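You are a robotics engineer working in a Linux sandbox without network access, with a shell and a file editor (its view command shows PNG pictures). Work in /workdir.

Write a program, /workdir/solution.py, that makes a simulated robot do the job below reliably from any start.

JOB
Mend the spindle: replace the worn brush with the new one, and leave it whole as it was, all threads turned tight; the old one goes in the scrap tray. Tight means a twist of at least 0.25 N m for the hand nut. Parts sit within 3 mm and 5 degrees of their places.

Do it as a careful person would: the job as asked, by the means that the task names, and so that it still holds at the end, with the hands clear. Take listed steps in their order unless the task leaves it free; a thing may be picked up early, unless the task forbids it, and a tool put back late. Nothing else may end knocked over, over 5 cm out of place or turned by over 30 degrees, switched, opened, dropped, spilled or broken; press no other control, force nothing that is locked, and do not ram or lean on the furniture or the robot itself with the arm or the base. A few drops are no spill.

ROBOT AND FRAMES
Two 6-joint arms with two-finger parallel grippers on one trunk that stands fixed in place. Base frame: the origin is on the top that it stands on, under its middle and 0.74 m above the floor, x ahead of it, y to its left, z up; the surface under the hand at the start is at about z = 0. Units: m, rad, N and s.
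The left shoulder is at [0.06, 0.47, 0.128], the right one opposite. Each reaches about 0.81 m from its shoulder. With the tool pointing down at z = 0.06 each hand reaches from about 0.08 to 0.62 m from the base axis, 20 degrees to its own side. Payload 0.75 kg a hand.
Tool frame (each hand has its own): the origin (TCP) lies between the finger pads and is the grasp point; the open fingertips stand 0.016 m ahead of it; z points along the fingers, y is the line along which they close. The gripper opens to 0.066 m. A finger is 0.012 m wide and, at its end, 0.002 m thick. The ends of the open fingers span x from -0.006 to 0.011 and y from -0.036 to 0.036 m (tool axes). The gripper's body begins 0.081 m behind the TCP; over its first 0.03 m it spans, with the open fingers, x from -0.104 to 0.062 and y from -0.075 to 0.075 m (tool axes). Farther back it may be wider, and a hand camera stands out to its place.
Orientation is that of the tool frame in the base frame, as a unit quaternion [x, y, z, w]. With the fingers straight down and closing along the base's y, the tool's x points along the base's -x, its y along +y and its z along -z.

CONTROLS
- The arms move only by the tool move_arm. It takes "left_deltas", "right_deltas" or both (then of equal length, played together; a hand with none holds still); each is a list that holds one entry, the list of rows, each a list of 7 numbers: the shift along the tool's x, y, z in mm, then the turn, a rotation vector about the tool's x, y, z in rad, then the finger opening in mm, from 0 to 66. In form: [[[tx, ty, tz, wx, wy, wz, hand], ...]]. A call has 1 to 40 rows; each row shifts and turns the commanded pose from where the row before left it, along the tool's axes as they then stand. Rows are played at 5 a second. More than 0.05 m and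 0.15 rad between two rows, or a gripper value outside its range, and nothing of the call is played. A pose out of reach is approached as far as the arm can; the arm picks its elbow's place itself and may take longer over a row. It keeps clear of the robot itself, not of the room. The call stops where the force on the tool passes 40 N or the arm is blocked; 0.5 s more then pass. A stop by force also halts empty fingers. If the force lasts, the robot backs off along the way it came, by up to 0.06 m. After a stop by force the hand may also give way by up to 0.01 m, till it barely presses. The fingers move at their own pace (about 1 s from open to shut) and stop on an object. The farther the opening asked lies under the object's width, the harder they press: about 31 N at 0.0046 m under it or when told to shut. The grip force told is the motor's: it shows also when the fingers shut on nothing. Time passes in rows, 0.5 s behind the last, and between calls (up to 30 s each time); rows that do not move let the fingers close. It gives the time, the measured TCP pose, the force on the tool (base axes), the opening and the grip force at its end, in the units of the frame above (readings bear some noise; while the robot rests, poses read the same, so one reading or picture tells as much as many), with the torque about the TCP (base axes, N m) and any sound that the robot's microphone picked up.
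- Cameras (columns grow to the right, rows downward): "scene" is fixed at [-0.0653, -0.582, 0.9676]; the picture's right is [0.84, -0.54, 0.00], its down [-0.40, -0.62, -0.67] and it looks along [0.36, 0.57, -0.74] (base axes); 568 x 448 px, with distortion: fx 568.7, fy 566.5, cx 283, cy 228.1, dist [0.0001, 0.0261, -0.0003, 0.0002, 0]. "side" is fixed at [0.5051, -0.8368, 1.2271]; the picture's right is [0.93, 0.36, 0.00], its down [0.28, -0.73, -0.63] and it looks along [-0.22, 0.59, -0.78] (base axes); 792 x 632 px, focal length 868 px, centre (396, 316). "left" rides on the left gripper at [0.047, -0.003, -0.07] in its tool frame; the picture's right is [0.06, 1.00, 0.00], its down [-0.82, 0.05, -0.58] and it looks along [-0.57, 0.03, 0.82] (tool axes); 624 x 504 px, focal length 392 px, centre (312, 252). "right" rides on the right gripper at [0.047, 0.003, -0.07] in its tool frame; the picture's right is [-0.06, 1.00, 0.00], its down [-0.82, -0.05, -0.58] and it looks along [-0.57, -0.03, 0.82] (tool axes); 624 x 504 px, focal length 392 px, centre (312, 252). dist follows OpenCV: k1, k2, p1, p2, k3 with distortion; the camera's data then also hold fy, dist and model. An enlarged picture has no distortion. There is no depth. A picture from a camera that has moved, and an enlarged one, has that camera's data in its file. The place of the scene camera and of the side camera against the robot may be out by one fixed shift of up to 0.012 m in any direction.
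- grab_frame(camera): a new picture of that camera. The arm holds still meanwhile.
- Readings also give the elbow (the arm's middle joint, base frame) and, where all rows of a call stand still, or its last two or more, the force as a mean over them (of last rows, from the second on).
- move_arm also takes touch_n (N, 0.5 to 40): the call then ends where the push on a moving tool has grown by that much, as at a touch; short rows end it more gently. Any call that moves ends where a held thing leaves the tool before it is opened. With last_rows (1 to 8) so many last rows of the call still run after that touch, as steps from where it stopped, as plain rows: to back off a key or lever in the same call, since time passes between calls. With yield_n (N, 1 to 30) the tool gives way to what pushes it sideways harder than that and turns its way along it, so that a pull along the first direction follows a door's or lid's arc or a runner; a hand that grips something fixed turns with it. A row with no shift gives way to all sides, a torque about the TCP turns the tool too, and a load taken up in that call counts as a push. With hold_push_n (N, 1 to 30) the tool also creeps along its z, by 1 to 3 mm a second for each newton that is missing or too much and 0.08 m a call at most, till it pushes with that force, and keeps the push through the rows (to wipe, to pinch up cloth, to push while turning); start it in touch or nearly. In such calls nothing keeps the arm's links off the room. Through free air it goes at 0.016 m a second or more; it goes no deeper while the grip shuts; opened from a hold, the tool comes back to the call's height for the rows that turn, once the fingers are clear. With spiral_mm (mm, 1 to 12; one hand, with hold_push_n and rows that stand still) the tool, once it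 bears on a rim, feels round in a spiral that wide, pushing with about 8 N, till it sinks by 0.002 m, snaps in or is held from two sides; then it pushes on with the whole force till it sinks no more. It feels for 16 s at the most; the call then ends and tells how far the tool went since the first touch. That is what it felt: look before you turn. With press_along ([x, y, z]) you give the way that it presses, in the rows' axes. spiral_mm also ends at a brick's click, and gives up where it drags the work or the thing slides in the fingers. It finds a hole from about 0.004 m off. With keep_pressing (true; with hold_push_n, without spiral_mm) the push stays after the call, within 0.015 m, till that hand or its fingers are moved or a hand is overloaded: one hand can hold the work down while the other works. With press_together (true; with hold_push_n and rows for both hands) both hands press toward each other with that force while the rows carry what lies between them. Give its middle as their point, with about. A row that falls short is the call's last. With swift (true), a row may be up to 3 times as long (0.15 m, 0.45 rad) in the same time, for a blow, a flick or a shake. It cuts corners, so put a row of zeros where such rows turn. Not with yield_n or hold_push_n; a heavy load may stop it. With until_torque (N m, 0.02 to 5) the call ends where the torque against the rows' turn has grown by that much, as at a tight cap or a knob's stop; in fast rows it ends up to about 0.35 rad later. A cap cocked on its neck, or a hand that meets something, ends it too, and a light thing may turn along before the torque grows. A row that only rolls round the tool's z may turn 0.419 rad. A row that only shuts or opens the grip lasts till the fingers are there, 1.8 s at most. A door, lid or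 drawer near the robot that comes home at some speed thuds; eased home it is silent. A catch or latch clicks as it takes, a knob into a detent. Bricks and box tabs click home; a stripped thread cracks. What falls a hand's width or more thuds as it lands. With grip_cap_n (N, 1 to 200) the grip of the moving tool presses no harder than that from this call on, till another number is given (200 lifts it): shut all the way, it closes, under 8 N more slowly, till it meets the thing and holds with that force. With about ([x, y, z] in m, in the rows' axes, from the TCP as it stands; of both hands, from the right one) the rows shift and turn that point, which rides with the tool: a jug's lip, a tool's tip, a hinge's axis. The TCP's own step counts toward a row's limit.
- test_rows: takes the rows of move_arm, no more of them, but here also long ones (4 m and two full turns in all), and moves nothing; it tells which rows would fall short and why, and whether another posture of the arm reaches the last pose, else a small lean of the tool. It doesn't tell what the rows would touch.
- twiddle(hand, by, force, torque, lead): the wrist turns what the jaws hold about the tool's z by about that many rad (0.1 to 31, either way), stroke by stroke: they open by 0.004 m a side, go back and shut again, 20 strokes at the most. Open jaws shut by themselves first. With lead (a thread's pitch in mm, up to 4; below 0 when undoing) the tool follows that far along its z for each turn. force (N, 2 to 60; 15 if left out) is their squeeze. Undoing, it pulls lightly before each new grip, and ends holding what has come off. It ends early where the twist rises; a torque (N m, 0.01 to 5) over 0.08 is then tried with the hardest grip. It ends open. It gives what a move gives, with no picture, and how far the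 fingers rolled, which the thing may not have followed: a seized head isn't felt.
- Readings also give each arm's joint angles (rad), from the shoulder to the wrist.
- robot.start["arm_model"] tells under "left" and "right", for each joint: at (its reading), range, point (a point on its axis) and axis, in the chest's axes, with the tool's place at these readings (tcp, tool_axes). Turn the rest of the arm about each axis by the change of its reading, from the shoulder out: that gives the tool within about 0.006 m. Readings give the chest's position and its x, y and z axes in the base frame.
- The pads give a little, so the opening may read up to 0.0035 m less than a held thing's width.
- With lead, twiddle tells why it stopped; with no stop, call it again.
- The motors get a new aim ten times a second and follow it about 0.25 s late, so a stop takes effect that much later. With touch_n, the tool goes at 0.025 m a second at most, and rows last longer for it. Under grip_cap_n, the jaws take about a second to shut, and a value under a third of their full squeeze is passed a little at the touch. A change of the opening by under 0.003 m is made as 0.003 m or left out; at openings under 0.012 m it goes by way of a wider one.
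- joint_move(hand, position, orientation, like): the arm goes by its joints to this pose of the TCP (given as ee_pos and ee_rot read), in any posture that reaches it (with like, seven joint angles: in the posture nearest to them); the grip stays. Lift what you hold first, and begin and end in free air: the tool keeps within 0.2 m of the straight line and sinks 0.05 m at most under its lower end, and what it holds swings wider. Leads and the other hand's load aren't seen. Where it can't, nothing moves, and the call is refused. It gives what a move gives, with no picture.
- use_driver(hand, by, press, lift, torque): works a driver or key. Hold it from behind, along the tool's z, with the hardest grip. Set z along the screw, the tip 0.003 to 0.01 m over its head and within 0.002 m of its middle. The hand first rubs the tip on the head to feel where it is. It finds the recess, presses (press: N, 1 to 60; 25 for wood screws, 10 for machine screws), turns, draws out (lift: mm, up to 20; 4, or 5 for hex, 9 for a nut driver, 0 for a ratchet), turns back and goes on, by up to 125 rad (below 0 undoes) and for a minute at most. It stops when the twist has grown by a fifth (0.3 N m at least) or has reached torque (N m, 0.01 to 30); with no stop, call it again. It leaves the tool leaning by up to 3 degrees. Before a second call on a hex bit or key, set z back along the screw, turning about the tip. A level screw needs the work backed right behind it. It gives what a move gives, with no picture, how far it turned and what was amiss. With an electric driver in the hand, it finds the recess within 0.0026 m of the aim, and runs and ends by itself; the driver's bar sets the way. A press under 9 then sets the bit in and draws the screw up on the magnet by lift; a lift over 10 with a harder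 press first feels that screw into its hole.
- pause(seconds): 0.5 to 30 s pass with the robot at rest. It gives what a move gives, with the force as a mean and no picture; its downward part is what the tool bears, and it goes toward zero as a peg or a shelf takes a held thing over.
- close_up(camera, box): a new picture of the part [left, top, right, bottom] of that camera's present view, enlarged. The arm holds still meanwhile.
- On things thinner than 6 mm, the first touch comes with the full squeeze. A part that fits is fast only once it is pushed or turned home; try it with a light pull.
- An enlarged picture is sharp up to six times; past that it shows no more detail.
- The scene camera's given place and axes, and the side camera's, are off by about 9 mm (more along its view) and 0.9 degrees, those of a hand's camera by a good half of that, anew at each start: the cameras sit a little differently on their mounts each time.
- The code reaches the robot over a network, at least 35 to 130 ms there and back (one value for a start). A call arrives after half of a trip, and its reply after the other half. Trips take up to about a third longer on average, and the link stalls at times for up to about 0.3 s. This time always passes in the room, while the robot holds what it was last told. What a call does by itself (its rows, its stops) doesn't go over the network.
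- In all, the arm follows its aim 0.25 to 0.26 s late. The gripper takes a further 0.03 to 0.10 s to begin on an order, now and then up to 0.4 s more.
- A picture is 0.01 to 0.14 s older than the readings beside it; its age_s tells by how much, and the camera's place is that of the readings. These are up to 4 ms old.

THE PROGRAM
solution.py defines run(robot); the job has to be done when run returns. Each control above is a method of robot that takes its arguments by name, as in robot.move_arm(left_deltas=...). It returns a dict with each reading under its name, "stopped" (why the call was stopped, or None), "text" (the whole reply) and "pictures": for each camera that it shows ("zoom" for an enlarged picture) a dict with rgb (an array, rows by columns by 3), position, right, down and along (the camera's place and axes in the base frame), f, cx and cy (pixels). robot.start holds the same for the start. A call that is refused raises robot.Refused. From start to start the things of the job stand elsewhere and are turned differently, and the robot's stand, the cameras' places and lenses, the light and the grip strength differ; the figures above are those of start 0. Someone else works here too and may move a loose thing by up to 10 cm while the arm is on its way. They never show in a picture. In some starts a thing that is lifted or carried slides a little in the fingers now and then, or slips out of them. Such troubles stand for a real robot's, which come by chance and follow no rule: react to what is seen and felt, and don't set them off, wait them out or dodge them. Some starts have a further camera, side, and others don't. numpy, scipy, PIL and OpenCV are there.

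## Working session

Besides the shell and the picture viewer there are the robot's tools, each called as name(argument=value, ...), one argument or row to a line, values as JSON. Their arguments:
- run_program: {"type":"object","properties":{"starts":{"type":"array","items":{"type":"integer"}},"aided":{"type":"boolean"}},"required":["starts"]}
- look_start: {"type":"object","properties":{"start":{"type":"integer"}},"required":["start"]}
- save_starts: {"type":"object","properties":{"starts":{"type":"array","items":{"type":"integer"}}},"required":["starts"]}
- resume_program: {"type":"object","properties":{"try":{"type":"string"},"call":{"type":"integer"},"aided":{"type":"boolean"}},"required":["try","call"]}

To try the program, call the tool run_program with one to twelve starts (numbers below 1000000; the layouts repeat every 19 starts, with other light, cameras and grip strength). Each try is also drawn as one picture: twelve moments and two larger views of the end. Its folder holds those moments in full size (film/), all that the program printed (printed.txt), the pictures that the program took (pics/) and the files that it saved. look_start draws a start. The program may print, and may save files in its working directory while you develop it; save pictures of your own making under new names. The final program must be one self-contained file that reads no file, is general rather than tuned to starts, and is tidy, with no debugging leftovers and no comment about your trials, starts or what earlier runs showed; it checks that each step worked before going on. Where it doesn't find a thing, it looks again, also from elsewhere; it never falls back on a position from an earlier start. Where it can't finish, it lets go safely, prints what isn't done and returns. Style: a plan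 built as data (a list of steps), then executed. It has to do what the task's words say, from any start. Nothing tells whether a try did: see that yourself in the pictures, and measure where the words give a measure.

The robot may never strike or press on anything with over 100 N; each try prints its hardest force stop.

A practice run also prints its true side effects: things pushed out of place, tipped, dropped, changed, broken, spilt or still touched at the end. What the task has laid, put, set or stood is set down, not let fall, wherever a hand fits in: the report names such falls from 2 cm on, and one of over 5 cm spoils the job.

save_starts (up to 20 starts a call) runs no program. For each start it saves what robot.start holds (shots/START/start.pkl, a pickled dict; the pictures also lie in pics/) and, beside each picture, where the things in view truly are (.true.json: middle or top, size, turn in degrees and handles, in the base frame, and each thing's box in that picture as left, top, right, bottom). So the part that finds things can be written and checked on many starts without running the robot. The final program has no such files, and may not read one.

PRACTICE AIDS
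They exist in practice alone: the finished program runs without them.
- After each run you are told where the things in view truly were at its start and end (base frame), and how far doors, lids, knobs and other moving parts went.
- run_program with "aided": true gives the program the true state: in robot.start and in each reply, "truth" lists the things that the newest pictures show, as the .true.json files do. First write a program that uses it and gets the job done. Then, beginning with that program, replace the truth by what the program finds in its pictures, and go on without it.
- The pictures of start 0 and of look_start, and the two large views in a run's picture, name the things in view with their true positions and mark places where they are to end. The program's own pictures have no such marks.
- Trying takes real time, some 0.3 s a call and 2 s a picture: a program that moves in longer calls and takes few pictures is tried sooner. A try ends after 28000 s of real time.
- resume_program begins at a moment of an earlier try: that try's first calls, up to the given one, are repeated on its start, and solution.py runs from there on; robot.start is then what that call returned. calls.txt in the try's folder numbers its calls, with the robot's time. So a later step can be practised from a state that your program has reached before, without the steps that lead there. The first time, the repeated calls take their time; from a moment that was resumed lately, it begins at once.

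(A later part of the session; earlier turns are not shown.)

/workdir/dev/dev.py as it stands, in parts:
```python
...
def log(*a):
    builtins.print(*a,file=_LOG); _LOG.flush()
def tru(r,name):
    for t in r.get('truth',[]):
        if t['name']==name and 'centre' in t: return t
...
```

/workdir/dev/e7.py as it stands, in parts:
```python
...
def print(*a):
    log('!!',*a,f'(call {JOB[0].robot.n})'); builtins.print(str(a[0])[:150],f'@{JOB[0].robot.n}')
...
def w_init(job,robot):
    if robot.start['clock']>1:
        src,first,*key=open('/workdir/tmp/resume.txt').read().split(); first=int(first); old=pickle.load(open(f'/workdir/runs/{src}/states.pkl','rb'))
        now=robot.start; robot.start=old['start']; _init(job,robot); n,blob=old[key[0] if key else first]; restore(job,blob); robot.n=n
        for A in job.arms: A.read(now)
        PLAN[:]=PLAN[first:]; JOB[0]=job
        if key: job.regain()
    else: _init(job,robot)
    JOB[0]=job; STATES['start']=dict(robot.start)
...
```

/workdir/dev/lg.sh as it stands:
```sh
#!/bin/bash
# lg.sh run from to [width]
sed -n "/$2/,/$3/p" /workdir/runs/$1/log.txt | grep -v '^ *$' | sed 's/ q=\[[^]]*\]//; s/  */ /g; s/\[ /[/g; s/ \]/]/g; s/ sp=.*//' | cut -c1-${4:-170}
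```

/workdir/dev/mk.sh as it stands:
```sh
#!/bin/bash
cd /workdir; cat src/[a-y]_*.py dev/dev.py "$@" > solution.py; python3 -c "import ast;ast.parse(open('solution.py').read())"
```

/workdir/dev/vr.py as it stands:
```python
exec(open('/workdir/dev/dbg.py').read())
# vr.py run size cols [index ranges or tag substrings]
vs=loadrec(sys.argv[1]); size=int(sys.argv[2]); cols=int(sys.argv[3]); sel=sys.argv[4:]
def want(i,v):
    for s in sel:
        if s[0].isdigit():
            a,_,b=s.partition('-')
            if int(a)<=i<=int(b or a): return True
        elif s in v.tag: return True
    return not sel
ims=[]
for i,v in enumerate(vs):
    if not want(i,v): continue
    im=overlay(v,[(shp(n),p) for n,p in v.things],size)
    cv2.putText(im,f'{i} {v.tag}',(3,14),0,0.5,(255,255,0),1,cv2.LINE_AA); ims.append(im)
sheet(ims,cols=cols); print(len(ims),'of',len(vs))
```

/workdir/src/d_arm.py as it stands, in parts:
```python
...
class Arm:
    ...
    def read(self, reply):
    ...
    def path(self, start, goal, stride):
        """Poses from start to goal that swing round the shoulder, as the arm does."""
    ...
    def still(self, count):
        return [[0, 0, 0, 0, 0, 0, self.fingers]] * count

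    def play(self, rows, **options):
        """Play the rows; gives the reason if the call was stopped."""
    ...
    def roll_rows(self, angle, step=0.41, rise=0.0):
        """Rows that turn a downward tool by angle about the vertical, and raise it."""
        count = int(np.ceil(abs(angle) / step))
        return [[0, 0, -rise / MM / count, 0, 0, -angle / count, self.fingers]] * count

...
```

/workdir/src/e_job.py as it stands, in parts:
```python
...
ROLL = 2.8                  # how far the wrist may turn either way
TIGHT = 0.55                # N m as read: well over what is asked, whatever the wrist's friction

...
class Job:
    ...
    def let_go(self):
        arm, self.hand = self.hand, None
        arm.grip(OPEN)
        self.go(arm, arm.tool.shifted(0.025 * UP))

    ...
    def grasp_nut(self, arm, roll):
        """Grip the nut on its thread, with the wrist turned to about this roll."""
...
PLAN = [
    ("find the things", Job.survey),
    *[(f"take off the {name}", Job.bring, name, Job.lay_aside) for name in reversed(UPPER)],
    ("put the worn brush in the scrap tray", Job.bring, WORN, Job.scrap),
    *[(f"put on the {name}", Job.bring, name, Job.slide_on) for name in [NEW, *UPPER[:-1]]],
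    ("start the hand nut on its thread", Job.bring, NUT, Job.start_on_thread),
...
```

run_program(
  starts=[20,21,23,25,26,27,28,31,32,35,37,3],
)

```text
start 20: the program ran to its end; ended at 733 s after 350 calls; force stops 0; side effects: none; picture: runs/018_start20/film.png
truly, at the start (base frame, m): new brush middle [0.124, -0.074, 0.016], turned 75.0 degrees; felt disc middle [0.23, 0.15, 0.1], turned -90.0 degrees; cotton mop middle [0.23, 0.15, 0.131], turned -90.0 degrees; clamp flange middle [0.23, 0.15, 0.155], turned -90.0 degrees; hand nut middle [0.23, 0.15, 0.174], turned -90.0 degrees; worn brush middle [0.23, 0.15, 0.056], turned -90.0 degrees; scrap tray top [0.39, -0.225, 0.004], turned -90.0 degrees; leaflet middle [0.491, 0.306, 0.133], turned -71.0 degrees; scrap tray middle [0.39, -0.225, 0.013], turned -90.0 degrees
truly, at the end (base frame, m): new brush middle [0.23, 0.151, 0.056], turned 67.0 degrees; felt disc middle [0.231, 0.15, 0.101], turned -87.0 degrees; cotton mop middle [0.23, 0.15, 0.131], turned -87.0 degrees; clamp flange middle [0.23, 0.15, 0.155], turned -85.0 degrees; hand nut middle [0.23, 0.15, 0.174], turned -65.0 degrees; worn brush middle [0.391, -0.221, 0.02], turned -127.0 degrees; scrap tray top [0.39, -0.225, 0.004], turned -90.0 degrees; leaflet middle [0.496, 0.308, 0.133], turned -73.0 degrees; scrap tray middle [0.39, -0.225, 0.013], turned -90.0 degrees
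The spindle is mended. @350

start 21: the program ran to its end; ended at 722 s after 370 calls; force stops 0; side effects: none; picture: runs/018_start21/film.png
truly, at the start (base frame, m): new brush middle [0.325, 0.06, 0.016], turned -37.0 degrees; felt disc middle [0.23, 0.2, 0.1], turned -90.0 degrees; cotton mop middle [0.23, 0.2, 0.131], turned -90.0 degrees; clamp flange middle [0.23, 0.2, 0.155], turned -90.0 degrees; hand nut middle [0.23, 0.2, 0.174], turned -90.0 degrees; worn brush middle [0.23, 0.2, 0.056], turned -90.0 degrees; scrap tray top [0.39, -0.175, 0.004], turned -90.0 degrees; leaflet middle [0.6, 0.108, 0.133], turned -88.0 degrees; scrap tray middle [0.39, -0.175, 0.013], turned -90.0 degrees
truly, at the end (base frame, m): new brush middle [0.23, 0.2, 0.056], turned 14.0 degrees; felt disc middle [0.23, 0.2, 0.101], turned -89.0 degrees; cotton mop middle [0.23, 0.2, 0.131], turned -89.0 degrees; clamp flange middle [0.23, 0.2, 0.155], turned -91.0 degrees; hand nut middle [0.23, 0.2, 0.174], turned -63.0 degrees; worn brush middle [0.397, -0.17, 0.02], turned -97.0 degrees; scrap tray top [0.39, -0.175, 0.004], turned -90.0 degrees; scrap tray middle [0.39, -0.175, 0.013], turned -90.0 degrees
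The spindle is mended. @370

start 23: the program ran to its end; ended at 680 s after 359 calls; force stops 0; side effects: none; picture: runs/018_start23/film.png
truly, at the start (base frame, m): new brush middle [0.307, -0.217, 0.016], turned 39.0 degrees; felt disc middle [0.23, 0.2, 0.1], turned -90.0 degrees; cotton mop middle [0.23, 0.2, 0.131], turned -90.0 degrees; clamp flange middle [0.23, 0.2, 0.155], turned -90.0 degrees; hand nut middle [0.23, 0.2, 0.174], turned -90.0 degrees; worn brush middle [0.23, 0.2, 0.056], turned -90.0 degrees; scrap tray top [0.255, -0.008, 0.004], turned 147.0 degrees; leaflet middle [0.541, 0.092, 0.133], turned -102.0 degrees; scrap tray middle [0.255, -0.008, 0.013], turned 147.0 degrees
truly, at the end (base frame, m): new brush middle [0.23, 0.201, 0.056], turned 70.0 degrees; felt disc middle [0.23, 0.199, 0.101], turned -89.0 degrees; cotton mop middle [0.229, 0.2, 0.131], turned -90.0 degrees; clamp flange middle [0.23, 0.2, 0.155], turned -88.0 degrees; hand nut middle [0.23, 0.2, 0.174], turned -61.0 degrees; worn brush middle [0.261, -0.007, 0.02], turned -141.0 degrees; scrap tray top [0.255, -0.008, 0.004], turned 147.0 degrees; scrap tray middle [0.255, -0.008, 0.013], turned 147.0 degrees
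The spindle is mended. @359

start 25: the program ran to its end; ended at 742 s after 371 calls; force stops 0; side effects: none; picture: runs/018_start25/film.png
truly, at the start (base frame, m): new brush middle [0.257, -0.015, 0.016], turned -116.0 degrees; felt disc middle [0.28, 0.15, 0.1], turned -90.0 degrees; cotton mop middle [0.28, 0.15, 0.131], turned -90.0 degrees; clamp flange middle [0.28, 0.15, 0.155], turned -90.0 degrees; hand nut middle [0.28, 0.15, 0.174], turned -90.0 degrees; worn brush middle [0.28, 0.15, 0.056], turned -90.0 degrees; scrap tray top [0.31, -0.206, 0.004], turned 30.0 degrees; leaflet middle [0.503, 0.278, 0.133], turned -83.0 degrees; scrap tray middle [0.31, -0.206, 0.013], turned 30.0 degrees
truly, at the end (base frame, m): new brush middle [0.28, 0.151, 0.056], turned -71.0 degrees; felt disc middle [0.28, 0.15, 0.101], turned -85.0 degrees; cotton mop middle [0.28, 0.15, 0.131], turned -85.0 degrees; clamp flange middle [0.28, 0.15, 0.155], turned -89.0 degrees; hand nut middle [0.28, 0.15, 0.174], turned -58.0 degrees; worn brush middle [0.311, -0.201, 0.02], turned -110.0 degrees; scrap tray top [0.31, -0.206, 0.004], turned 30.0 degrees; scrap tray middle [0.31, -0.206, 0.013], turned 30.0 degrees; leaflet middle [0.503, 0.278, 0.133], turned -83.0 degrees
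Trying to put the worn brush in the scrap tray: the worn brush slipped out of the fingers. @168
The spindle is mended. @371

start 26: the program ran to its end; ended at 696 s after 360 calls; force stops 0; side effects: none; picture: runs/018_start26/film.png
truly, at the start (base frame, m): new brush middle [0.319, -0.258, 0.016], turned -3.0 degrees; felt disc middle [0.28, 0.1, 0.1], turned -90.0 degrees; cotton mop middle [0.28, 0.1, 0.131], turned -90.0 degrees; clamp flange middle [0.28, 0.1, 0.155], turned -90.0 degrees; hand nut middle [0.28, 0.1, 0.174], turned -90.0 degrees; worn brush middle [0.28, 0.1, 0.056], turned -90.0 degrees; scrap tray top [0.234, -0.073, 0.004], turned -137.0 degrees; scrap tray middle [0.234, -0.073, 0.013], turned -137.0 degrees; leaflet middle [0.544, -0.014, 0.133], turned -103.0 degrees
truly, at the end (base frame, m): new brush middle [0.28, 0.101, 0.056], turned 15.0 degrees; felt disc middle [0.28, 0.1, 0.101], turned -89.0 degrees; cotton mop middle [0.28, 0.1, 0.131], turned -87.0 degrees; clamp flange middle [0.28, 0.1, 0.155], turned -81.0 degrees; hand nut middle [0.28, 0.1, 0.174], turned -61.0 degrees; worn brush middle [0.235, -0.07, 0.02], turned -107.0 degrees; scrap tray top [0.234, -0.073, 0.004], turned -137.0 degrees; scrap tray middle [0.234, -0.073, 0.013], turned -137.0 degrees
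The spindle is mended. @360

start 27: the program ran to its end; ended at 708 s after 362 calls; force stops 0; side effects: none; picture: runs/018_start27/film.png
truly, at the start (base frame, m): new brush middle [0.245, 0.022, 0.016], turned 102.0 degrees; felt disc middle [0.28, 0.15, 0.1], turned -90.0 degrees; cotton mop middle [0.28, 0.15, 0.131], turned -90.0 degrees; clamp flange middle [0.28, 0.15, 0.155], turned -90.0 degrees; hand nut middle [0.28, 0.15, 0.174], turned -90.0 degrees; worn brush middle [0.28, 0.15, 0.056], turned -90.0 degrees; scrap tray top [0.44, -0.225, 0.004], turned -90.0 degrees; leaflet middle [0.561, 0.117, 0.133], turned -95.0 degrees; scrap tray middle [0.44, -0.225, 0.013], turned -90.0 degrees
truly, at the end (base frame, m): new brush middle [0.28, 0.151, 0.056], turned 101.0 degrees; felt disc middle [0.28, 0.15, 0.101], turned -88.0 degrees; cotton mop middle [0.28, 0.15, 0.131], turned -90.0 degrees; clamp flange middle [0.28, 0.15, 0.155], turned -77.0 degrees; hand nut middle [0.28, 0.15, 0.174], turned -59.0 degrees; worn brush middle [0.445, -0.222, 0.02], turned -119.0 degrees; scrap tray top [0.44, -0.225, 0.004], turned -90.0 degrees; scrap tray middle [0.44, -0.225, 0.013], turned -90.0 degrees
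The spindle is mended. @362

start 28: the program ran to its end; ended at 722 s after 389 calls; force stops 0; side effects: none; picture: runs/018_start28/film.png
truly, at the start (base frame, m): new brush middle [0.235, -0.048, 0.016], turned -58.0 degrees; felt disc middle [0.28, 0.15, 0.1], turned -90.0 degrees; cotton mop middle [0.28, 0.15, 0.131], turned -90.0 degrees; clamp flange middle [0.28, 0.15, 0.155], turned -90.0 degrees; hand nut middle [0.28, 0.15, 0.174], turned -90.0 degrees; worn brush middle [0.28, 0.15, 0.056], turned -90.0 degrees; scrap tray top [0.315, -0.267, 0.004], turned 39.0 degrees; leaflet middle [0.505, 0.173, 0.133], turned -108.0 degrees; scrap tray middle [0.315, -0.267, 0.013], turned 39.0 degrees
truly, at the end (base frame, m): new brush middle [0.28, 0.151, 0.056], turned -25.0 degrees; felt disc middle [0.28, 0.15, 0.101], turned -92.0 degrees; cotton mop middle [0.28, 0.15, 0.131], turned -89.0 degrees; clamp flange middle [0.28, 0.15, 0.155], turned -77.0 degrees; hand nut middle [0.28, 0.15, 0.174], turned -58.0 degrees; worn brush middle [0.317, -0.264, 0.02], turned -114.0 degrees; scrap tray top [0.315, -0.267, 0.004], turned 39.0 degrees; scrap tray middle [0.315, -0.267, 0.013], turned 39.0 degrees; leaflet middle [0.505, 0.173, 0.133], turned -108.0 degrees
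Trying to put on the cotton mop: the cotton mop slipped out of the fingers. @260
Trying to put on the clamp flange: the clamp flange slipped out of the fingers. @299
The spindle is mended. @389

start 31: the program ran to its end; ended at 663 s after 358 calls; force stops 0; side effects: none; picture: runs/018_start31/film.png
truly, at the start (base frame, m): new brush middle [0.351, -0.013, 0.016], turned -12.0 degrees; felt disc middle [0.28, 0.1, 0.1], turned -90.0 degrees; cotton mop middle [0.28, 0.1, 0.131], turned -90.0 degrees; clamp flange middle [0.28, 0.1, 0.155], turned -90.0 degrees; hand nut middle [0.28, 0.1, 0.174], turned -90.0 degrees; worn brush middle [0.28, 0.1, 0.056], turned -90.0 degrees; scrap tray top [0.2, -0.205, 0.004], turned -77.0 degrees; leaflet middle [0.578, 0.035, 0.133], turned -90.0 degrees; scrap tray middle [0.2, -0.205, 0.013], turned -77.0 degrees
truly, at the end (base frame, m): new brush middle [0.28, 0.1, 0.056], turned -17.0 degrees; felt disc middle [0.28, 0.1, 0.101], turned -88.0 degrees; cotton mop middle [0.28, 0.1, 0.131], turned -82.0 degrees; clamp flange middle [0.28, 0.1, 0.155], turned -82.0 degrees; hand nut middle [0.28, 0.1, 0.174], turned -64.0 degrees; worn brush middle [0.199, -0.201, 0.02], turned -82.0 degrees; scrap tray top [0.2, -0.205, 0.004], turned -77.0 degrees; scrap tray middle [0.2, -0.205, 0.013], turned -77.0 degrees
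The spindle is mended. @358

start 32: the program ran to its end; ended at 713 s after 369 calls; force stops 0; side effects: none; picture: runs/018_start32/film.png
truly, at the start (base frame, m): new brush middle [0.085, -0.163, 0.016], turned 70.0 degrees; felt disc middle [0.28, 0.15, 0.1], turned -90.0 degrees; cotton mop middle [0.28, 0.15, 0.131], turned -90.0 degrees; clamp flange middle [0.28, 0.15, 0.155], turned -90.0 degrees; hand nut middle [0.28, 0.15, 0.174], turned -90.0 degrees; worn brush middle [0.28, 0.15, 0.056], turned -90.0 degrees; scrap tray top [0.44, -0.225, 0.004], turned -90.0 degrees; scrap tray middle [0.44, -0.225, 0.013], turned -90.0 degrees; leaflet middle [0.582, 0.104, 0.133], turned -95.0 degrees
truly, at the end (base frame, m): new brush middle [0.28, 0.15, 0.056], turned 17.0 degrees; felt disc middle [0.28, 0.15, 0.101], turned -87.0 degrees; cotton mop middle [0.28, 0.15, 0.131], turned -86.0 degrees; clamp flange middle [0.28, 0.15, 0.155], turned -87.0 degrees; hand nut middle [0.28, 0.15, 0.174], turned -60.0 degrees; worn brush middle [0.449, -0.223, 0.02], turned -129.0 degrees; scrap tray top [0.44, -0.225, 0.004], turned -90.0 degrees
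The spindle is mended. @369

start 35: the program ran to its end; ended at 836 s after 397 calls; force stops 0; side effects: none; picture: runs/018_start35/film.png
truly, at the start (base frame, m): new brush middle [0.186, -0.096, 0.016], turned -150.0 degrees; felt disc middle [0.28, 0.15, 0.1], turned -90.0 degrees; cotton mop middle [0.28, 0.15, 0.131], turned -90.0 degrees; clamp flange middle [0.28, 0.15, 0.155], turned -90.0 degrees; hand nut middle [0.28, 0.15, 0.174], turned -90.0 degrees; worn brush middle [0.28, 0.15, 0.056], turned -90.0 degrees; scrap tray top [0.44, -0.225, 0.004], turned -90.0 degrees; leaflet middle [0.507, 0.119, 0.133], turned -80.0 degrees; scrap tray middle [0.44, -0.225, 0.013], turned -90.0 degrees
truly, at the end (base frame, m): new brush middle [0.28, 0.15, 0.056], turned -164.0 degrees; felt disc middle [0.28, 0.15, 0.101], turned -85.0 degrees; cotton mop middle [0.28, 0.15, 0.131], turned -86.0 degrees; clamp flange middle [0.28, 0.149, 0.155], turned -76.0 degrees; hand nut middle [0.28, 0.15, 0.174], turned -58.0 degrees; worn brush middle [0.444, -0.221, 0.02], turned -126.0 degrees; scrap tray top [0.44, -0.225, 0.004], turned -90.0 degrees
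Trying to put on the new brush: the new brush did not slide home. @195
Trying to put on the new brush: the new brush did not slide home. @207
Trying to put on the new brush: the new brush did not slide home. @218
The spindle is mended. @397

start 37: the program ran to its end; ended at 686 s after 363 calls; force stops 0; side effects: none; picture: runs/018_start37/film.png
truly, at the start (base frame, m): new brush middle [0.21, -0.09, 0.016], turned 79.0 degrees; felt disc middle [0.28, 0.15, 0.1], turned -90.0 degrees; cotton mop middle [0.28, 0.15, 0.131], turned -90.0 degrees; clamp flange middle [0.28, 0.15, 0.155], turned -90.0 degrees; hand nut middle [0.28, 0.15, 0.174], turned -90.0 degrees; worn brush middle [0.28, 0.15, 0.056], turned -90.0 degrees; scrap tray top [0.44, -0.225, 0.004], turned -90.0 degrees; leaflet middle [0.505, 0.18, 0.133], turned -76.0 degrees; scrap tray middle [0.44, -0.225, 0.013], turned -90.0 degrees
truly, at the end (base frame, m): new brush middle [0.28, 0.151, 0.056], turned 80.0 degrees; felt disc middle [0.28, 0.15, 0.101], turned -89.0 degrees; cotton mop middle [0.28, 0.15, 0.131], turned -89.0 degrees; clamp flange middle [0.28, 0.15, 0.155], turned -87.0 degrees; hand nut middle [0.28, 0.15, 0.174], turned -58.0 degrees; worn brush middle [0.444, -0.222, 0.02], turned -131.0 degrees; scrap tray top [0.44, -0.225, 0.004], turned -90.0 degrees; leaflet middle [0.505, 0.18, 0.133], turned -76.0 degrees
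The spindle is mended. @363

start 3: the program ran to its end; ended at 687 s after 375 calls; force stops 0; side effects: none; picture: runs/018_start3/film.png
truly, at the start (base frame, m): new brush middle [0.285, -0.194, 0.016], turned 135.0 degrees; felt disc middle [0.28, 0.15, 0.1], turned -90.0 degrees; cotton mop middle [0.28, 0.15, 0.131], turned -90.0 degrees; clamp flange middle [0.28, 0.15, 0.155], turned -90.0 degrees; hand nut middle [0.28, 0.15, 0.174], turned -90.0 degrees; worn brush middle [0.28, 0.15, 0.056], turned -90.0 degrees; scrap tray top [0.316, -0.014, 0.004], turned -75.0 degrees; scrap tray middle [0.316, -0.014, 0.013], turned -75.0 degrees; leaflet middle [0.592, 0.16, 0.133], turned -96.0 degrees
truly, at the end (base frame, m): new brush middle [0.28, 0.151, 0.056], turned 155.0 degrees; felt disc middle [0.28, 0.15, 0.101], turned -86.0 degrees; cotton mop middle [0.28, 0.15, 0.131], turned -85.0 degrees; clamp flange middle [0.28, 0.15, 0.155], turned -80.0 degrees; hand nut middle [0.28, 0.15, 0.174], turned -59.0 degrees; worn brush middle [0.315, -0.01, 0.02], turned -136.0 degrees; scrap tray top [0.316, -0.014, 0.004], turned -75.0 degrees
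Trying to start the hand nut on its thread: the fingers did not close on the hand nut. @306
The spindle is mended. @375
```

```bash
cd /workdir && python3 -c "
import json
for t in json.load(open('shots/3/pics/000_scene.true.json')) if isinstance(json.load(open('shots/3/pics/000_scene.true.json')),list) else json.load(open('shots/3/pics/000_scene.true.json')).items(): print(str(t)[:900])
" | head -12; dev/lg.sh 018_start20 "take off the hand nut" "take off the clamp" 130 | sed -n 14,26p; dev/lg.sh 018_start20 "turn the hand nut tight" "check the sp" 150 | tail -22
```

```text
('time_s', 0.0)
('things', [{'name': 'new brush', 'centre': [0.285, -0.194, 0.016], 'size': [0.102, 0.102, 0.031], 'yaw': 135.0, 'tilt': 0, 'foot_top_z': [0.0, 0.031], 'box': [299, 337, 354, 360]}, {'name': 'felt disc', 'centre': [0.28, 0.15, 0.1], 'size': [0.102, 0.102, 0.031], 'yaw': -90.0, 'tilt': 0, 'foot_top_z': [0.085, 0.116], 'box': [197, 208, 253, 235]}, {'name': 'cotton mop', 'centre': [0.28, 0.15, 0.131], 'size': [0.102, 0.102, 0.031], 'yaw': -90.0, 'tilt': 0, 'foot_top_z': [0.116, 0.147], 'box': [197, 181, 252, 222]}, {'name': 'clamp flange', 'centre': [0.28, 0.15, 0.155], 'size': [0.058, 0.058, 0.017], 'yaw': -90.0, 'tilt': 0, 'foot_top_z': [0.147, 0.164], 'box': [208, 183, 239, 201]}, {'name': 'hand nut', 'centre': [0.28, 0.15, 0.174], 'size': [0.042, 0.042, 0.021], 'yaw': -90.0, 'tilt': 0, 'foot_top_z': [0.164, 0.185], 'box': [211, 168, 234, 189]}, {'name': 'worn brush', 'centre': [0.28, 0
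 L turn_nut*@S t=88 p=[0.8 0.6 164.4] F=[-0. 2. 6.] Tz=-0.07 o=37.8 
 L regrip grip*@S t=89 p=[-0.5 0.1 164.1] F=[0. 1. 2.] Tz=-0.01 o=51.8 
 L regrip*@S t=93 p=[-1.6 -0.3 162.3] F=[0. 2. 0.] Tz=0.00 o=51.8 
 L regrip settle*@S t=94 p=[-0.3 0.2 163.7] F=[-2. 3. -2.] Tz=0.00 o=51.8 miss [-0.4 0.3 0.1] 0.3
 L close_on grip*@S t=95 p=[0.3 0.4 163.7] F=[-1. 1. -1.] Tz=0.02 o=37.8 
 L turn_nut*@S t=98 p=[0.7 0.5 165.8] F=[1. 1. 4.] Tz=-0.04 o=37.8 
 L regrip grip*@S t=99 p=[0.9 0.3 165.8] F=[1. -1. 1.] Tz=0.00 o=51.8 
 L regrip*@S t=103 p=[1.1 0.4 165.8] F=[-1. 3. -2.] Tz=-0.01 o=51.8 
 L close_on grip*@S t=104 p=[0.6 -0. 165.9] F=[-2. 3. -1.] Tz=0.01 o=37.8 
 L turn_nut*@S t=107 p=[0.9 0.4 167.3] F=[-0. 1. 6.] Tz=-0.04 o=37.8 
 L regrip grip*@S t=109 p=[1.3 -0.3 167.5] F=[1. -0. 2.] Tz=-0.02 o=51.8 
 L regrip*@S t=112 p=[0.9 0.5 167.5] F=[-0. 2. -1.] Tz=-0.01 o=51.8 
 L close_on grip*@S t=114 p=[0.6 0.1 167.5] F=[-1. 2. -0.] Tz=0.01 o=38.0 
 L turn_nut*@S t=684 p=[0.1 0. 167.7] F=[1. -0. -0.] Tz=0.05 o=37.8 
 L regrip grip*@S t=685 p=[0.1 0. 167.6] F=[-0. 1. -0.] Tz=0.02 o=51.8 
 L regrip*@S t=689 p=[0.9 -0.4 166.8] F=[0. -2. 2.] Tz=0.01 o=51.8 
 L close_on grip*@S t=690 p=[0.7 -0.2 166.8] F=[1. -1. 0.] Tz=-0.02 o=37.8 
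 L turn_nut*@S t=693 p=[0. 0. 165.9] F=[0. -3. 0.] Tz=0.08 o=37.8 
 L regrip grip*@S t=694 p=[0.1 0. 165.9] F=[1. -2. 0.] Tz=0.02 o=51.8 
 L regrip*@S t=698 p=[0.8 -0.2 165.6] F=[2. -3. 2.] Tz=0.01 o=51.8 
 L close_on grip*@S t=699 p=[0.5 -0.5 165.6] F=[1. -1. 0.] Tz=0.01 o=38.0 
 L turn_nut*@S t=703 p=[0.3 0.1 164.6] F=[2. -3. 1.] Tz=0.04 o=38.0 
 L regrip grip*@S t=704 p=[0.1 0.5 164.6] F=[0. 0. -2.] Tz=0.01 o=51.8 
 L regrip*@S t=707 p=[1. 1.2 164.5] F=[1. -2. 0.] Tz=-0.01 o=51.8 
 L close_on grip*@S t=709 p=[0.7 1. 164.6] F=[1. -1. 1.] Tz=-0.02 o=38.0 
 L turn_nut*@S t=716 p=[-0.2 0.4 163.6] F=[-0. 2. 0.] Tz=-0.31 o=38.0 stopped in row 32 (left hand): the torque grew by the amount asked; the commande
 stopped in row 32 (left hand): the torque grew by the amount asked; the commanded pose is now the measured one
 L tighten*@S t=717 p=[-0.1 0.5 163.5] F=[-1. 2. -0.] Tz=-0.02 o=38.0 
 L tighten*@S t=718 p=[-0.1 0.5 163.5] F=[-2. 3. -0.] Tz=0.25 o=38.0 
 L tighten*@S t=720 p=[-0.1 0.5 163.5] F=[-1. 2. -0.] Tz=0.43 o=38.0 
 L tighten*@S t=721 p=[-0.1 0.5 163.4] F=[-3. 3. -0.] Tz=0.49 o=38.0 
 L tighten*@S t=722 p=[-0.1 0.4 163.4] F=[-2. 2. 1.] Tz=0.58 o=38.0 
 L let_go grip@S t=723 p=[-0.3 0.4 183.3] F=[-2. 2. -1.] Tz=0.04 o=65.9 
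 L let_go@S t=724 p=[1.1 -2.4 211.1] F=[-1. -0. -3.] Tz=0.00 o=65.9 miss [1.4 -2.7 2.8] 0.6
== 14 check the spindle and draw the hands back (call 347)
```

```bash
cd /workdir && dev/lg.sh 018_start35 "put on the new brush" "put on the spacer" 140 | sed -n 2,75p | grep -v "tool went"; grep -h -B1 "slipped" runs/018_start2[58]/log.txt | cut -c1-150; grep -h "left the tool" runs/018_start2[58]/log.txt | grep t= | cut -c1-120
```

```text
 R travel t=350 p=[181.3 -201.9 94.1] F=[1. 0. 1.] Tz=0.01 o=66.1 miss [0.9 -0.2 -0.9] 0.8
 #30 see_loose share=0.89 n=227 p=[182.9 -101.2 0.6] d=[0.4 0.5 0.6] lean=[0.06 -0.38]
 R grasp t=352 p=[182.4 -104. 62.7] F=[-1. -3. 1.] Tz=0.10 o=66.1 miss [-1. 1.6 3.] 0.5
 R grasp t=354 p=[182.9 -104.9 45.1] F=[-0. 1. 2.] Tz=-0.04 o=66.1 miss [-0.5 0.7 0.4] 0.3
 R grasp t=355 p=[184.2 -105.8 36.4] F=[0. 0. 2.] Tz=-0.02 o=66.1 miss [0.8 -0.2 -0.3] 0.5
 R grasp settle t=356 p=[181.4 -106. 33.6] F=[0. -1. 1.] Tz=-0.05 o=66.1 miss [-2. -0.4 -1.1] 0.6
 R grasp settle t=357 p=[181.4 -106.3 33.4] F=[-0. -1. 0.] Tz=0.00 o=66.1 miss [-2. -0.7 -1.3] 0.7
 R close_on grip t=358 p=[183.2 -105.3 35.] F=[-0. -0. 0.] Tz=-0.07 o=34.6 
 R take_from_table* t=359 p=[185. -102.2 39.6] F=[-1. 0. -4.] Tz=0.05 o=34.6 miss [1.7 -0.5 -0.3] 0.3
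 R travel*@S t=364 p=[1. -3.6 201.7] F=[-2. -6. -3.] Tz=-0.05 o=34.6 miss [1.2 -2.4 -3.2] 0.2
 #31 see_held share=0.72 n=142 p=[278.3 140.8 203.2] d=[-0.9 -4.8 1.4] lean=[-1.13 5.25]
 R thread_onto_shaft*@S t=365 p=[-1.5 0.7 192.8] F=[4. 9. 0.] Tz=0.10 o=34.6 miss [-1.2 1. -1.2] 0.7
 R thread_onto_shaft*@S t=366 p=[0. 0.2 189.3] F=[3. 6. 0.] Tz=0.08 o=34.6 miss [0.1 0.2 0.3] 0.2
 R thread_onto_shaft*@S t=367 p=[1.2 0.3 186.4] F=[4. 7. -1.] Tz=0.09 o=34.6 miss [1.2 0.3 1.4] 0.4
 R thread_onto_shaft*@S t=368 p=[-0.3 0.4 183.7] F=[3. 6. 0.] Tz=0.03 o=34.6 miss [-0.4 0.3 1.7] 0.5
 R thread_onto_shaft*@S t=369 p=[0.7 0.6 181.8] F=[2. 2. 3.] Tz=0.06 o=34.6 miss [0.6 0.4 5.8] 0.5
 R bear_down*@S t=374 p=[0.7 1.3 181.6] F=[2. 2. 6.] Tz=0.09 o=34.6 
 R thread_onto_shaft*@S t=391 p=[0.5 -0.5 179.4] F=[1. 1. 9.] Tz=0.10 o=34.6 
!! Trying to put on the new brush: the new brush did not slide home. (call 195)
 R draw_off*@S t=392 p=[0.9 -0.6 180.] F=[-2. -4. 7.] Tz=-0.08 o=34.6 miss [1.1 0.4 -16.] 1.7
 R draw_off*@S t=393 p=[1.1 -1.3 180.] F=[4. 7. -0.] Tz=0.08 o=34.6 miss [1.2 -0.1 -15.9] 1.9
 R draw_off*@S t=394 p=[1.9 -0.9 195.2] F=[4. 7. -0.] Tz=0.04 o=34.6 miss [1.7 -0.8 -0.8] 0.4
 R travel*@S t=396 p=[-1.1 -2. 200.1] F=[0. 2. -3.] Tz=-0.09 o=34.6 miss [-0.7 -0.5 -4.9] 0.5
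 #32 see_held share=0.62 n=85 p=[280.1 141.5 201.1] d=[3. -5.9 1.1] lean=[-0.23 2.53]
 R thread_onto_shaft*@S t=397 p=[1.2 -0.7 196.2] F=[1. 0. 2.] Tz=0.08 o=34.6 miss [1.2 -0.6 2.2] 0.2
 R thread_onto_shaft*@S t=398 p=[-0.8 0.8 187.9] F=[1. 1. 2.] Tz=0.12 o=34.6 miss [-0.6 0.7 -1.1] 0.4
 R thread_onto_shaft*@S t=400 p=[-0.2 0.5 184.8] F=[1. 4. 1.] Tz=0.09 o=34.6 miss [-0.3 0.4 -0.2] 0.1
 R thread_onto_shaft*@S t=400 p=[-0.3 0.4 182.4] F=[1. 1. -1.] Tz=-0.08 o=34.6 miss [-0.4 0.2 0.4] 0.3
 R thread_onto_shaft*@S t=402 p=[-0. 0.5 179.8] F=[1. 0. 3.] Tz=-0.06 o=34.6 miss [-0.1 0.3 3.8] 0.4
 R bear_down*@S t=406 p=[0. 1.3 179.7] F=[1. 0. 5.] Tz=0.08 o=34.6 
 R thread_onto_shaft*@S t=423 p=[1.8 4.2 177.3] F=[1. 2. 9.] Tz=0.05 o=34.6 
!! Trying to put on the new brush: the new brush did not slide home. (call 207)
 R draw_off*@S t=424 p=[-10.5 0.8 186.9] F=[-3. -6. -2.] Tz=-0.11 o=34.6 miss [-10.1 1.7 -9.2] 1.7
 R draw_off*@S t=426 p=[-0.6 -0.1 193.5] F=[-1. -4. -1.] Tz=0.09 o=34.6 miss [-0.5 0.2 -2.6] 0.8
 R travel*@S t=427 p=[2.2 -0.8 193.9] F=[1. 1. -2.] Tz=-0.03 o=34.6 miss [2.6 0.8 -11.1] 1.0
 #33 see_held share=0.70 n=94 p=[280.6 146.2 194.6] d=[0.2 -2.3 0.7] lean=[-0.37 1.61]
 R thread_onto_shaft*@S t=429 p=[-0.7 0.1 195.] F=[4. 6. -0.] Tz=0.08 o=34.6 miss [-0.7 0.2 2.3] 0.4
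 R thread_onto_shaft*@S t=430 p=[0.3 0.4 187.6] F=[3. 6. 0.] Tz=0.08 o=34.6 miss [0.1 0.1 -1.4] 0.4
 R thread_onto_shaft*@S t=431 p=[-1.6 0. 185.6] F=[-1. -2. -0.] Tz=-0.07 o=34.6 miss [-1.6 -0.1 0.7] 0.4
 R thread_onto_shaft*@S t=432 p=[-0.6 0.3 178.6] F=[0. -0. 0.] Tz=0.10 o=34.6 miss [-0.5 0.5 -3.4] 0.5
 R thread_onto_shaft*@S t=433 p=[1.4 1.6 177.7] F=[3. 5. 4.] Tz=0.14 o=34.6 miss [1.5 1.4 1.8] 0.7
 R bear_down*@S t=438 p=[1.4 1.8 177.7] F=[3. 6. 5.] Tz=0.10 o=34.6 
 R thread_onto_shaft*@S t=455 p=[1.2 -0.2 177.7] F=[0. 2. 8.] Tz=-0.11 o=34.2 
!! Trying to put on the new brush: the new brush did not slide home. (call 218)
 R draw_off*@S t=456 p=[1.5 0.2 178.] F=[-4. -6. 6.] Tz=-0.11 o=34.2 miss [2.1 1.6 -18.2] 2.1
 R draw_off*@S t=457 p=[1.5 0.4 177.9] F=[1. 4. -2.] Tz=-0.07 o=34.2 miss [1.6 1.4 -18.3] 1.7
 R draw_off*@S t=458 p=[-1.3 -0.5 191.2] F=[1. 3. -3.] Tz=-0.06 o=34.2 miss [-1. -0.1 -4.8] 0.8
 R travel*@S t=460 p=[0.1 -2.2 200.3] F=[1. 1. -4.] Tz=-0.06 o=34.2 miss [0.2 -0.7 -4.8] 0.6
 #34 see_held share=0.77 n=105 p=[278.2 151.5 199.5] d=[-0.1 4.3 -0.7] lean=[0.43 2.2]
 R thread_onto_shaft*@S t=461 p=[-1.2 0.9 197.6] F=[4. 8. -1.] Tz=0.09 o=34.2 miss [-1.2 0.5 3.6] 0.3
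 R thread_onto_shaft*@S t=462 p=[0.1 -0.1 192.5] F=[-0. -0. 1.] Tz=0.11 o=34.2 miss [0. -0.5 3.5] 0.6
 R thread_onto_shaft*@S t=463 p=[0.5 -0.6 183.9] F=[-0. 0. 2.] Tz=0.13 o=34.2 miss [0.7 -0.4 -1.1] 0.4
 R thread_onto_shaft*@S t=464 p=[2.8 0.2 181.7] F=[1. 1. 2.] Tz=0.11 o=34.2 miss [2.7 -0.1 -0.2] 0.6
 R thread_onto_shaft*@S t=465 p=[0. 0.1 176.] F=[1. 1. 1.] Tz=0.05 o=34.2 miss [-0. -0.1 -0.] 0.2
 R bear_down*@S t=470 p=[-0.5 -0.6 172.] F=[-2. -7. 6.] Tz=0.13 o=34.6 
 R bear_down*@S t=475 p=[-0.5 -0.6 172.] F=[-2. -8. 6.] Tz=0.12 o=34.2 
 R thread_onto_shaft*@S t=482 p=[-0.3 -1.1 168.9] F=[-1. -4. 8.] Tz=0.07 o=34.6 stopped in row 3 (right hand): it sank and bears again, or i
 R bear_down*@S t=487 p=[-0.3 -0.5 168.8] F=[-0. -5. 5.] Tz=0.18 o=34.2 
 R thread_onto_shaft*@S t=503 p=[-0.5 -3.2 88.3] F=[-1. -2. 5.] Tz=0.08 o=34.2 
 R bear_down*@S t=508 p=[-0.6 -2.4 37.5] F=[-0. 1. 2.] Tz=0.00 o=34.2 
 R bear_down*@S t=509 p=[-0.6 -2.3 37.4] F=[-2. -4. 6.] Tz=-0.01 o=34.2 
 R let_go grip@S t=511 p=[-2. -9.4 70.4] F=[-0. -0. -0.] Tz=0.04 o=66.1 
 R let_go@S t=512 p=[-1.5 -10.5 89.9] F=[0. 2. -3.] Tz=0.03 o=66.1 miss [0.5 -1.1 -5.5] 0.3
 R travel t=516 p=[276.1 46. 112.6] F=[0. 1. 2.] Tz=0.12 o=66.1 miss [2.8 -2.3 -2.6] 0.8
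 #35 see_spindle share=0.89 n=243 p=[278.2 145.5 0.7] d=[0.2 -2.7 0.7] lean=[-0.26 -0.21]
 #36 is_seated share=0.92 n=209 p=[278. 145.4 40.9] d=[-0. 0. -0.] lean=[-0.08 -0.22]
== 8 put on the spacer (call 239)
  R draw_off*@S            t=329 p=[ -0.1  -2.9 100.5] F=[ 1.  3. -0.] Tz=0.10 o=11.8 q=[ 0.63  0.51 -0.81] stopped in row 6 (right hand): the held th
!! Trying to put the worn brush in the scrap tray: the worn brush slipped out of the fingers. (call 168)
--
  L take_from_table*       t=497 p=[267.2 589.9  40.3] F=[ 1. -0. -2.] Tz=-0.01 o=1.8 q=[ 0.12  1.06 -0.01] stopped in row 3 (left hand): the held thi
!! Trying to put on the cotton mop: the cotton mop slipped out of the fingers. (call 260)
--
       heard: thud | stopped in row 8 (left hand): the held thing left the tool; the commanded pose is now the measured one miss [ -0.3 294.3  23.4] 4
!! Trying to put on the clamp flange: the clamp flange slipped out of the fingers. (call 299)
  R draw_off*@S            t=329 p=[ -0.1  -2.9 100.5] F=[ 1.  3. -0.] Tz=0.10 o=11.8 q=[ 0.63  0.51 -0.81] stopped in r
  L take_from_table*       t=497 p=[267.2 589.9  40.3] F=[ 1. -0. -2.] Tz=-0.01 o=1.8 q=[ 0.12  1.06 -0.01] stopped in r
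  L travel*                t=556 p=[295.6 457.4 228.4] F=[ 2. -0.  2.] Tz=-0.01 o=0.0 q=[ 0.12  1.7  -0.01] stopped in r
```

```bash
cd /workdir && for r in 008_start3 009_start3 014_start0 015_start0 016_start0; do echo "## $r"; head -c 1500 runs/$r/printed.txt; done; cat dev/e8.py; grep -n "yaw" runs/008_start3/log.txt | head -20 | cut -c1-160
```

```text
## 008_start3
## 009_start3
FAILED take off the hand nut Trouble('the hand nut did not come to rest on the table')
## 014_start0
FAILED put on the clamp flange Trouble('stuck')
## 015_start0
## 016_start0
-2.07:0.11(35.8) -2.07:-0.19(35.8) -2.05:-0.34(35.8) -2.00:-0.21(35.8) -1.95:-0.21(35.8) -1.91:-0.16(35.8) -1.87:-0.16(35.8) -1.82:-0.13(35.8) -1.78:-0.15(35.8) -1.73:-0.08(35.6) -1.70:-0.09(35.6) -1.66:-0.09(35.6) -1.62:-0.08(35.6) -1.58:-0.06(35.6) 
-1.60:0.09(35.6) -1.66:0.06(35.6) -1.70:0.09(35.6) -1.75:0.11(35.6) -1.80:0.14(35.6) -1.84:0.13(35.6) -1.89:0.18(35.6) -1.94:0.25(35.6) -1.98:0.29(35.5) -2.02:0.36(35.5) -2.06:0.43(35.5) -2.10:0.51(35.5) -2.14:0.62(35.5) -2.18:0.75(35.6) -2.21:0.81(35.6) -2.25:0.92(35.6) -2.29:1.04(35.6) -2.33:1.12(35.6) -2.38:1.11(36.0) -2.41:1.30(36.1) -2.49:1.08(36.8) -2.55:1.02(37.3) -2.56:1.36(37.3) -2.63:1.10(37.9) -2.69:1.02(38.2) -2.74:1.08(38.3) -2.79:1.01(38.4) -2.89:0.57(37.1) -2.93:0.71(36.7) -2.96:0.90(36.4) -2.96:0.84(36.4) -2.96:0.82(36.4) -2.97:0.77(36.4) -2.97:0.77(36.4) 
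def run(robot):
  D=[]; rng=np.random.default_rng(1)
  try:
    L=Arm(robot,'left'); R=Arm(robot,'right')
    for A,b,d,z,dy,t in ((L,0.9,0.35,0.2,0,0),(L,0.9,0.35,0.15,0.35,0.75),(R,1.25,0.69,0.27,0,SLANT),(R,1.2,0.45,0.15,0.35,SLANT)):
        A.move(Pose(A.point(b,min(d,0.4),0.3),aim(b+dy,t)),Pose(A.point(b,d,z),aim(b+dy,t))); q0=A.joints.copy()
        for k in range(30):
            q=A.joints.copy(); dq=rng.normal(size=6)*(0.03 if k%3 else 0.01)-0.3*(q-q0)
            P=[A.chain.frames(q+u*dq)[0] for u in (0,1/3,2/3,1)]
            _play(A,[[*((a.inv@b).p/MM),*rotvec((a.inv@b).R),66] for a,b in zip(P,P[1:])])
            T,pts,ax=A.chain.frames(A.joints)
            tau=np.cross(ax,T.p-pts)@A.force+ax@A.torque
            D.append(dict(key=(A.side,t),q0=q,dq=dq,q1=A.joints.copy(),tau=tau))
        A.move(Pose(A.point(b,0.35,0.3),aim(b,0.3)))
  finally: pickle.dump(D,open('fr.pkl','wb'))
22:nut yaw 1.2483083951460219
```

```bash
cd /workdir && python3 - <<'E'
s=open('dev/e7.py').read()
a=s.index("        src,first,*key=open("); b=s.index("        now=robot.start")
s=s[:a]+'''        import glob
        opts=[]
        for src in open('/workdir/tmp/resume.txt').read().split():
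          for d in glob.glob(f'/workdir/runs/{src}'):
            if not os.path.exists(d+'/states.pkl') or not os.path.exists(d+'/calls.txt'): continue
            old=pickle.load(open(d+'/states.pkl','rb')); T={int(l.split()[0]):float(l.split()[1]) for l in open(d+'/calls.txt') if l[0].isdigit()}
            steps=[(v[0],k) for k,v in old.items() if isinstance(k,int)]
            for k,v in old.items():
                if k!='start' and k!='x' and v[0] in T: opts.append((abs(T[v[0]]-robot.start['clock']),d,k,k if isinstance(k,int) else max(s for s in steps if s[0]<=v[0])[1]))
        gap,d,k,first=min(opts,key=lambda o:o[0]); key=[] if isinstance(k,int) else [k]; old=pickle.load(open(d+'/states.pkl','rb')); log('resumed',gap,d,k,first)
'''+s[b:]
open('dev/e7.py','w').write(s)
E
cat > dev/e9.py <<'E'
def probe(job):
    arm=job.near; job.grasp_nut(arm,0.0)
    def ty():
        r=job.robot.grab_frame(camera='left'); t=tru(r,'hand nut'); return t and t['yaw']
    for sign,n in ((1,16),(-1,26)):
        o=[f'[{ty()}]']
        for k in range(n):
            arm.play(arm.roll_rows(sign*0.04)+arm.still(2)); o.append(f'{arm.torque[2]:.2f}'+(f'[{ty()}]' if k%2 else ''))
            if arm.torque[2]>0.95: break
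        builtins.print(' '.join(o))
    job.let_go()
_w=Job.__init__
def w2(job,robot):
    _w(job,robot); PLAN[:]=[('probe',probe)]
Job.__init__=w2
E
echo 018_start20 > tmp/resume.txt; dev/mk.sh dev/e7.py dev/e9.py; grep "^==" runs/018_start20/log.txt
```

```text
== 0 find the things (call 0)
== 1 take off the hand nut (call 35)
== 2 take off the clamp flange (call 87)
== 3 take off the cotton mop (call 104)
== 4 take off the felt disc (call 119)
== 5 take off the spacer (call 135)
== 6 put the worn brush in the scrap tray (call 151)
== 7 put on the new brush (call 170)
== 8 put on the spacer (call 195)
== 9 put on the felt disc (call 221)
== 10 put on the cotton mop (call 246)
== 11 put on the clamp flange (call 268)
== 12 start the hand nut on its thread (call 290)
== 13 turn the hand nut tight (call 311)
== 14 check the spindle and draw the hands back (call 347)
```

resume_program(
  try="018_start20",
  call=35,
  aided=true,
)

```text
start 20: the program ran to its end; ended at 139 s after 77 calls; force stops 0; side effects: none; picture: runs/019_start20/film.png
truly, at the start (base frame, m): new brush middle [0.124, -0.074, 0.016], turned 75.0 degrees; felt disc middle [0.23, 0.15, 0.1], turned -90.0 degrees; cotton mop middle [0.23, 0.15, 0.131], turned -90.0 degrees; clamp flange middle [0.23, 0.15, 0.155], turned -90.0 degrees; hand nut middle [0.23, 0.15, 0.174], turned -90.0 degrees; worn brush middle [0.23, 0.15, 0.056], turned -90.0 degrees; scrap tray top [0.39, -0.225, 0.004], turned -90.0 degrees; leaflet middle [0.491, 0.306, 0.133], turned -71.0 degrees; scrap tray middle [0.39, -0.225, 0.013], turned -90.0 degrees
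truly, at the end (base frame, m): new brush middle [0.124, -0.074, 0.016], turned 75.0 degrees; felt disc middle [0.23, 0.15, 0.1], turned -90.0 degrees; cotton mop middle [0.23, 0.15, 0.131], turned -90.0 degrees; clamp flange middle [0.23, 0.15, 0.155], turned -90.0 degrees; hand nut middle [0.23, 0.15, 0.174], turned -107.0 degrees; worn brush middle [0.23, 0.15, 0.056], turned -90.0 degrees; scrap tray top [0.39, -0.225, 0.004], turned -90.0 degrees; leaflet middle [0.491, 0.306, 0.133], turned -71.0 degrees; scrap tray middle [0.39, -0.225, 0.013], turned -90.0 degrees
[-90.0] -0.21 -0.17[-86.0] -0.11 -0.14[-82.0] -0.11 -0.09[-77.0] -0.09 -0.11[-73.0] -0.12 -0.10[-68.0] -0.07 -0.06[-63.0] -0.08 -0.07[-58.0] -0.05 -0.08[-54.0]
[-54.0] 0.04 0.10[-57.0] 0.06 0.11[-61.0] 0.08 0.07[-66.0] 0.13 0.12[-71.0] 0.10 0.07[-75.0] 0.14 0.16[-79.0] 0.17 0.14[-84.0] 0.15 0.24[-88.0] 0.26 0.21[-92.0] 0.31 0.38[-96.0] 0.45 0.54[-100.0] 0.50 0.63[-104.0] 0.71 0.77[-107.0]
The spindle is mended. @112
```

resume_program(
  try="018_start20",
  call=347,
  aided=true,
)

```text
start 20: the program ran to its end; ended at 793 s after 74 calls; force stops 0; side effects: none; picture: runs/020_start20/film.png
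truly, at the start (base frame, m): new brush middle [0.124, -0.074, 0.016], turned 75.0 degrees; felt disc middle [0.23, 0.15, 0.1], turned -90.0 degrees; cotton mop middle [0.23, 0.15, 0.131], turned -90.0 degrees; clamp flange middle [0.23, 0.15, 0.155], turned -90.0 degrees; hand nut middle [0.23, 0.15, 0.174], turned -90.0 degrees; worn brush middle [0.23, 0.15, 0.056], turned -90.0 degrees; scrap tray top [0.39, -0.225, 0.004], turned -90.0 degrees; leaflet middle [0.491, 0.306, 0.133], turned -71.0 degrees; scrap tray middle [0.39, -0.225, 0.013], turned -90.0 degrees
truly, at the end (base frame, m): new brush middle [0.23, 0.151, 0.056], turned 67.0 degrees; felt disc middle [0.231, 0.15, 0.101], turned -87.0 degrees; cotton mop middle [0.23, 0.15, 0.131], turned -88.0 degrees; clamp flange middle [0.23, 0.15, 0.155], turned -86.0 degrees; hand nut middle [0.23, 0.15, 0.174], turned -74.0 degrees; worn brush middle [0.391, -0.221, 0.02], turned -127.0 degrees; scrap tray top [0.39, -0.225, 0.004], turned -90.0 degrees; leaflet middle [0.496, 0.308, 0.133], turned -73.0 degrees; scrap tray middle [0.39, -0.225, 0.013], turned -90.0 degrees
[-65.0] -0.34 -0.43[-63.0] -0.33 -0.30[-58.0] -0.20 -0.16[-53.0] -0.15 -0.13[-48.0] -0.11 -0.12[-43.0] -0.05 -0.07[-38.0] -0.09 -0.04[-34.0] -0.05 -0.07[-29.0]
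[-29.0] 0.08 0.06[-32.0] 0.06 0.02[-37.0] 0.02 0.09[-41.0] 0.10 0.11[-46.0] 0.16 0.18[-50.0] 0.24 0.22[-54.0] 0.27 0.29[-58.0] 0.38 0.44[-62.0] 0.54 0.58[-65.0] 0.64 0.73[-69.0] 0.81 0.85[-72.0] 0.94 0.99[-74.0]
The spindle is mended. @421
```

```bash
cd /workdir && sed -i 's/^TIGHT = 0.55 /TIGHT = 0.65 /' src/e_job.py && python3 dev/vr.py 018_start35 400 3 29-35 && cp tmp/a.jpg tmp/b.jpg; grep -h "see_held" runs/018_start*/log.txt | awk '{print}' | head -0; for r in runs/018_start*; do echo -n "$(basename $r) "; dev/lg.sh $(basename $r) "put on the new brush" "put on the spacer" 140 | grep -m1 see_held | sed 's/.*share/share/; s/p=\[[^]]*\]//' | tr '\n' ' '; dev/lg.sh $(basename $r) "put on the new brush" "put on the spacer" 140 | grep -m1 "bear_down" | sed 's/.*p=/p=/; s/F=.*o=/o=/'; done
```

```text
7 of 62
018_start20 share=0.92 n=190  d=[0.1 4. -1.7] lean=[0.19 -0.14] p=[0.3 2.2 179.8] o=34.4 
018_start21 share=0.91 n=181  d=[1.3 8.2 -2.7] lean=[-0.18 0.08] p=[-0.2 0.4 159.7] o=34.4 
018_start23 share=0.92 n=183  d=[0.2 4.6 -0.9] lean=[-0.04 -0.42] p=[0.6 2.1 180.5] o=34.5 
018_start25 share=0.93 n=187  d=[0.7 6.1 -2.4] lean=[-0.22 -0.21] p=[1.3 2.3 179.4] o=34.6 
018_start26 share=0.63 n=126  d=[-0.3 1. -2.5] lean=[0.62 3.08] p=[1.8 1.6 181.9] o=34.3 
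018_start27 share=0.90 n=191  d=[0.4 4.6 -2.] lean=[0.08 -0.56] p=[-0.9 0.2 117.1] o=36.6 
018_start28 share=0.96 n=195  d=[0.5 5. -2.2] lean=[0.01 0.15] p=[0.3 0. 161.9] o=34.5 
018_start3 share=0.92 n=191  d=[0.4 4. -1.6] lean=[-0.05 0.32] p=[-0.8 -0.1 114.8] o=34.6 
018_start31 share=0.92 n=188  d=[-0.6 6.8 -1.9] lean=[-0.08 -0.43] p=[1.1 -0.7 139.9] o=34.5 
018_start32 share=0.97 n=194  d=[0.7 5.1 -1.6] lean=[0.1 0.13] p=[-0.9 1.8 180.7] o=34.4 
018_start35 share=0.72 n=142  d=[-0.9 -4.8 1.4] lean=[-1.13 5.25] p=[0.7 1.3 181.6] o=34.6 
018_start37 share=0.95 n=192  d=[0.1 4. -1.7] lean=[0.13 -0.24] p=[1.4 -1. 111.9] o=36.7 
```

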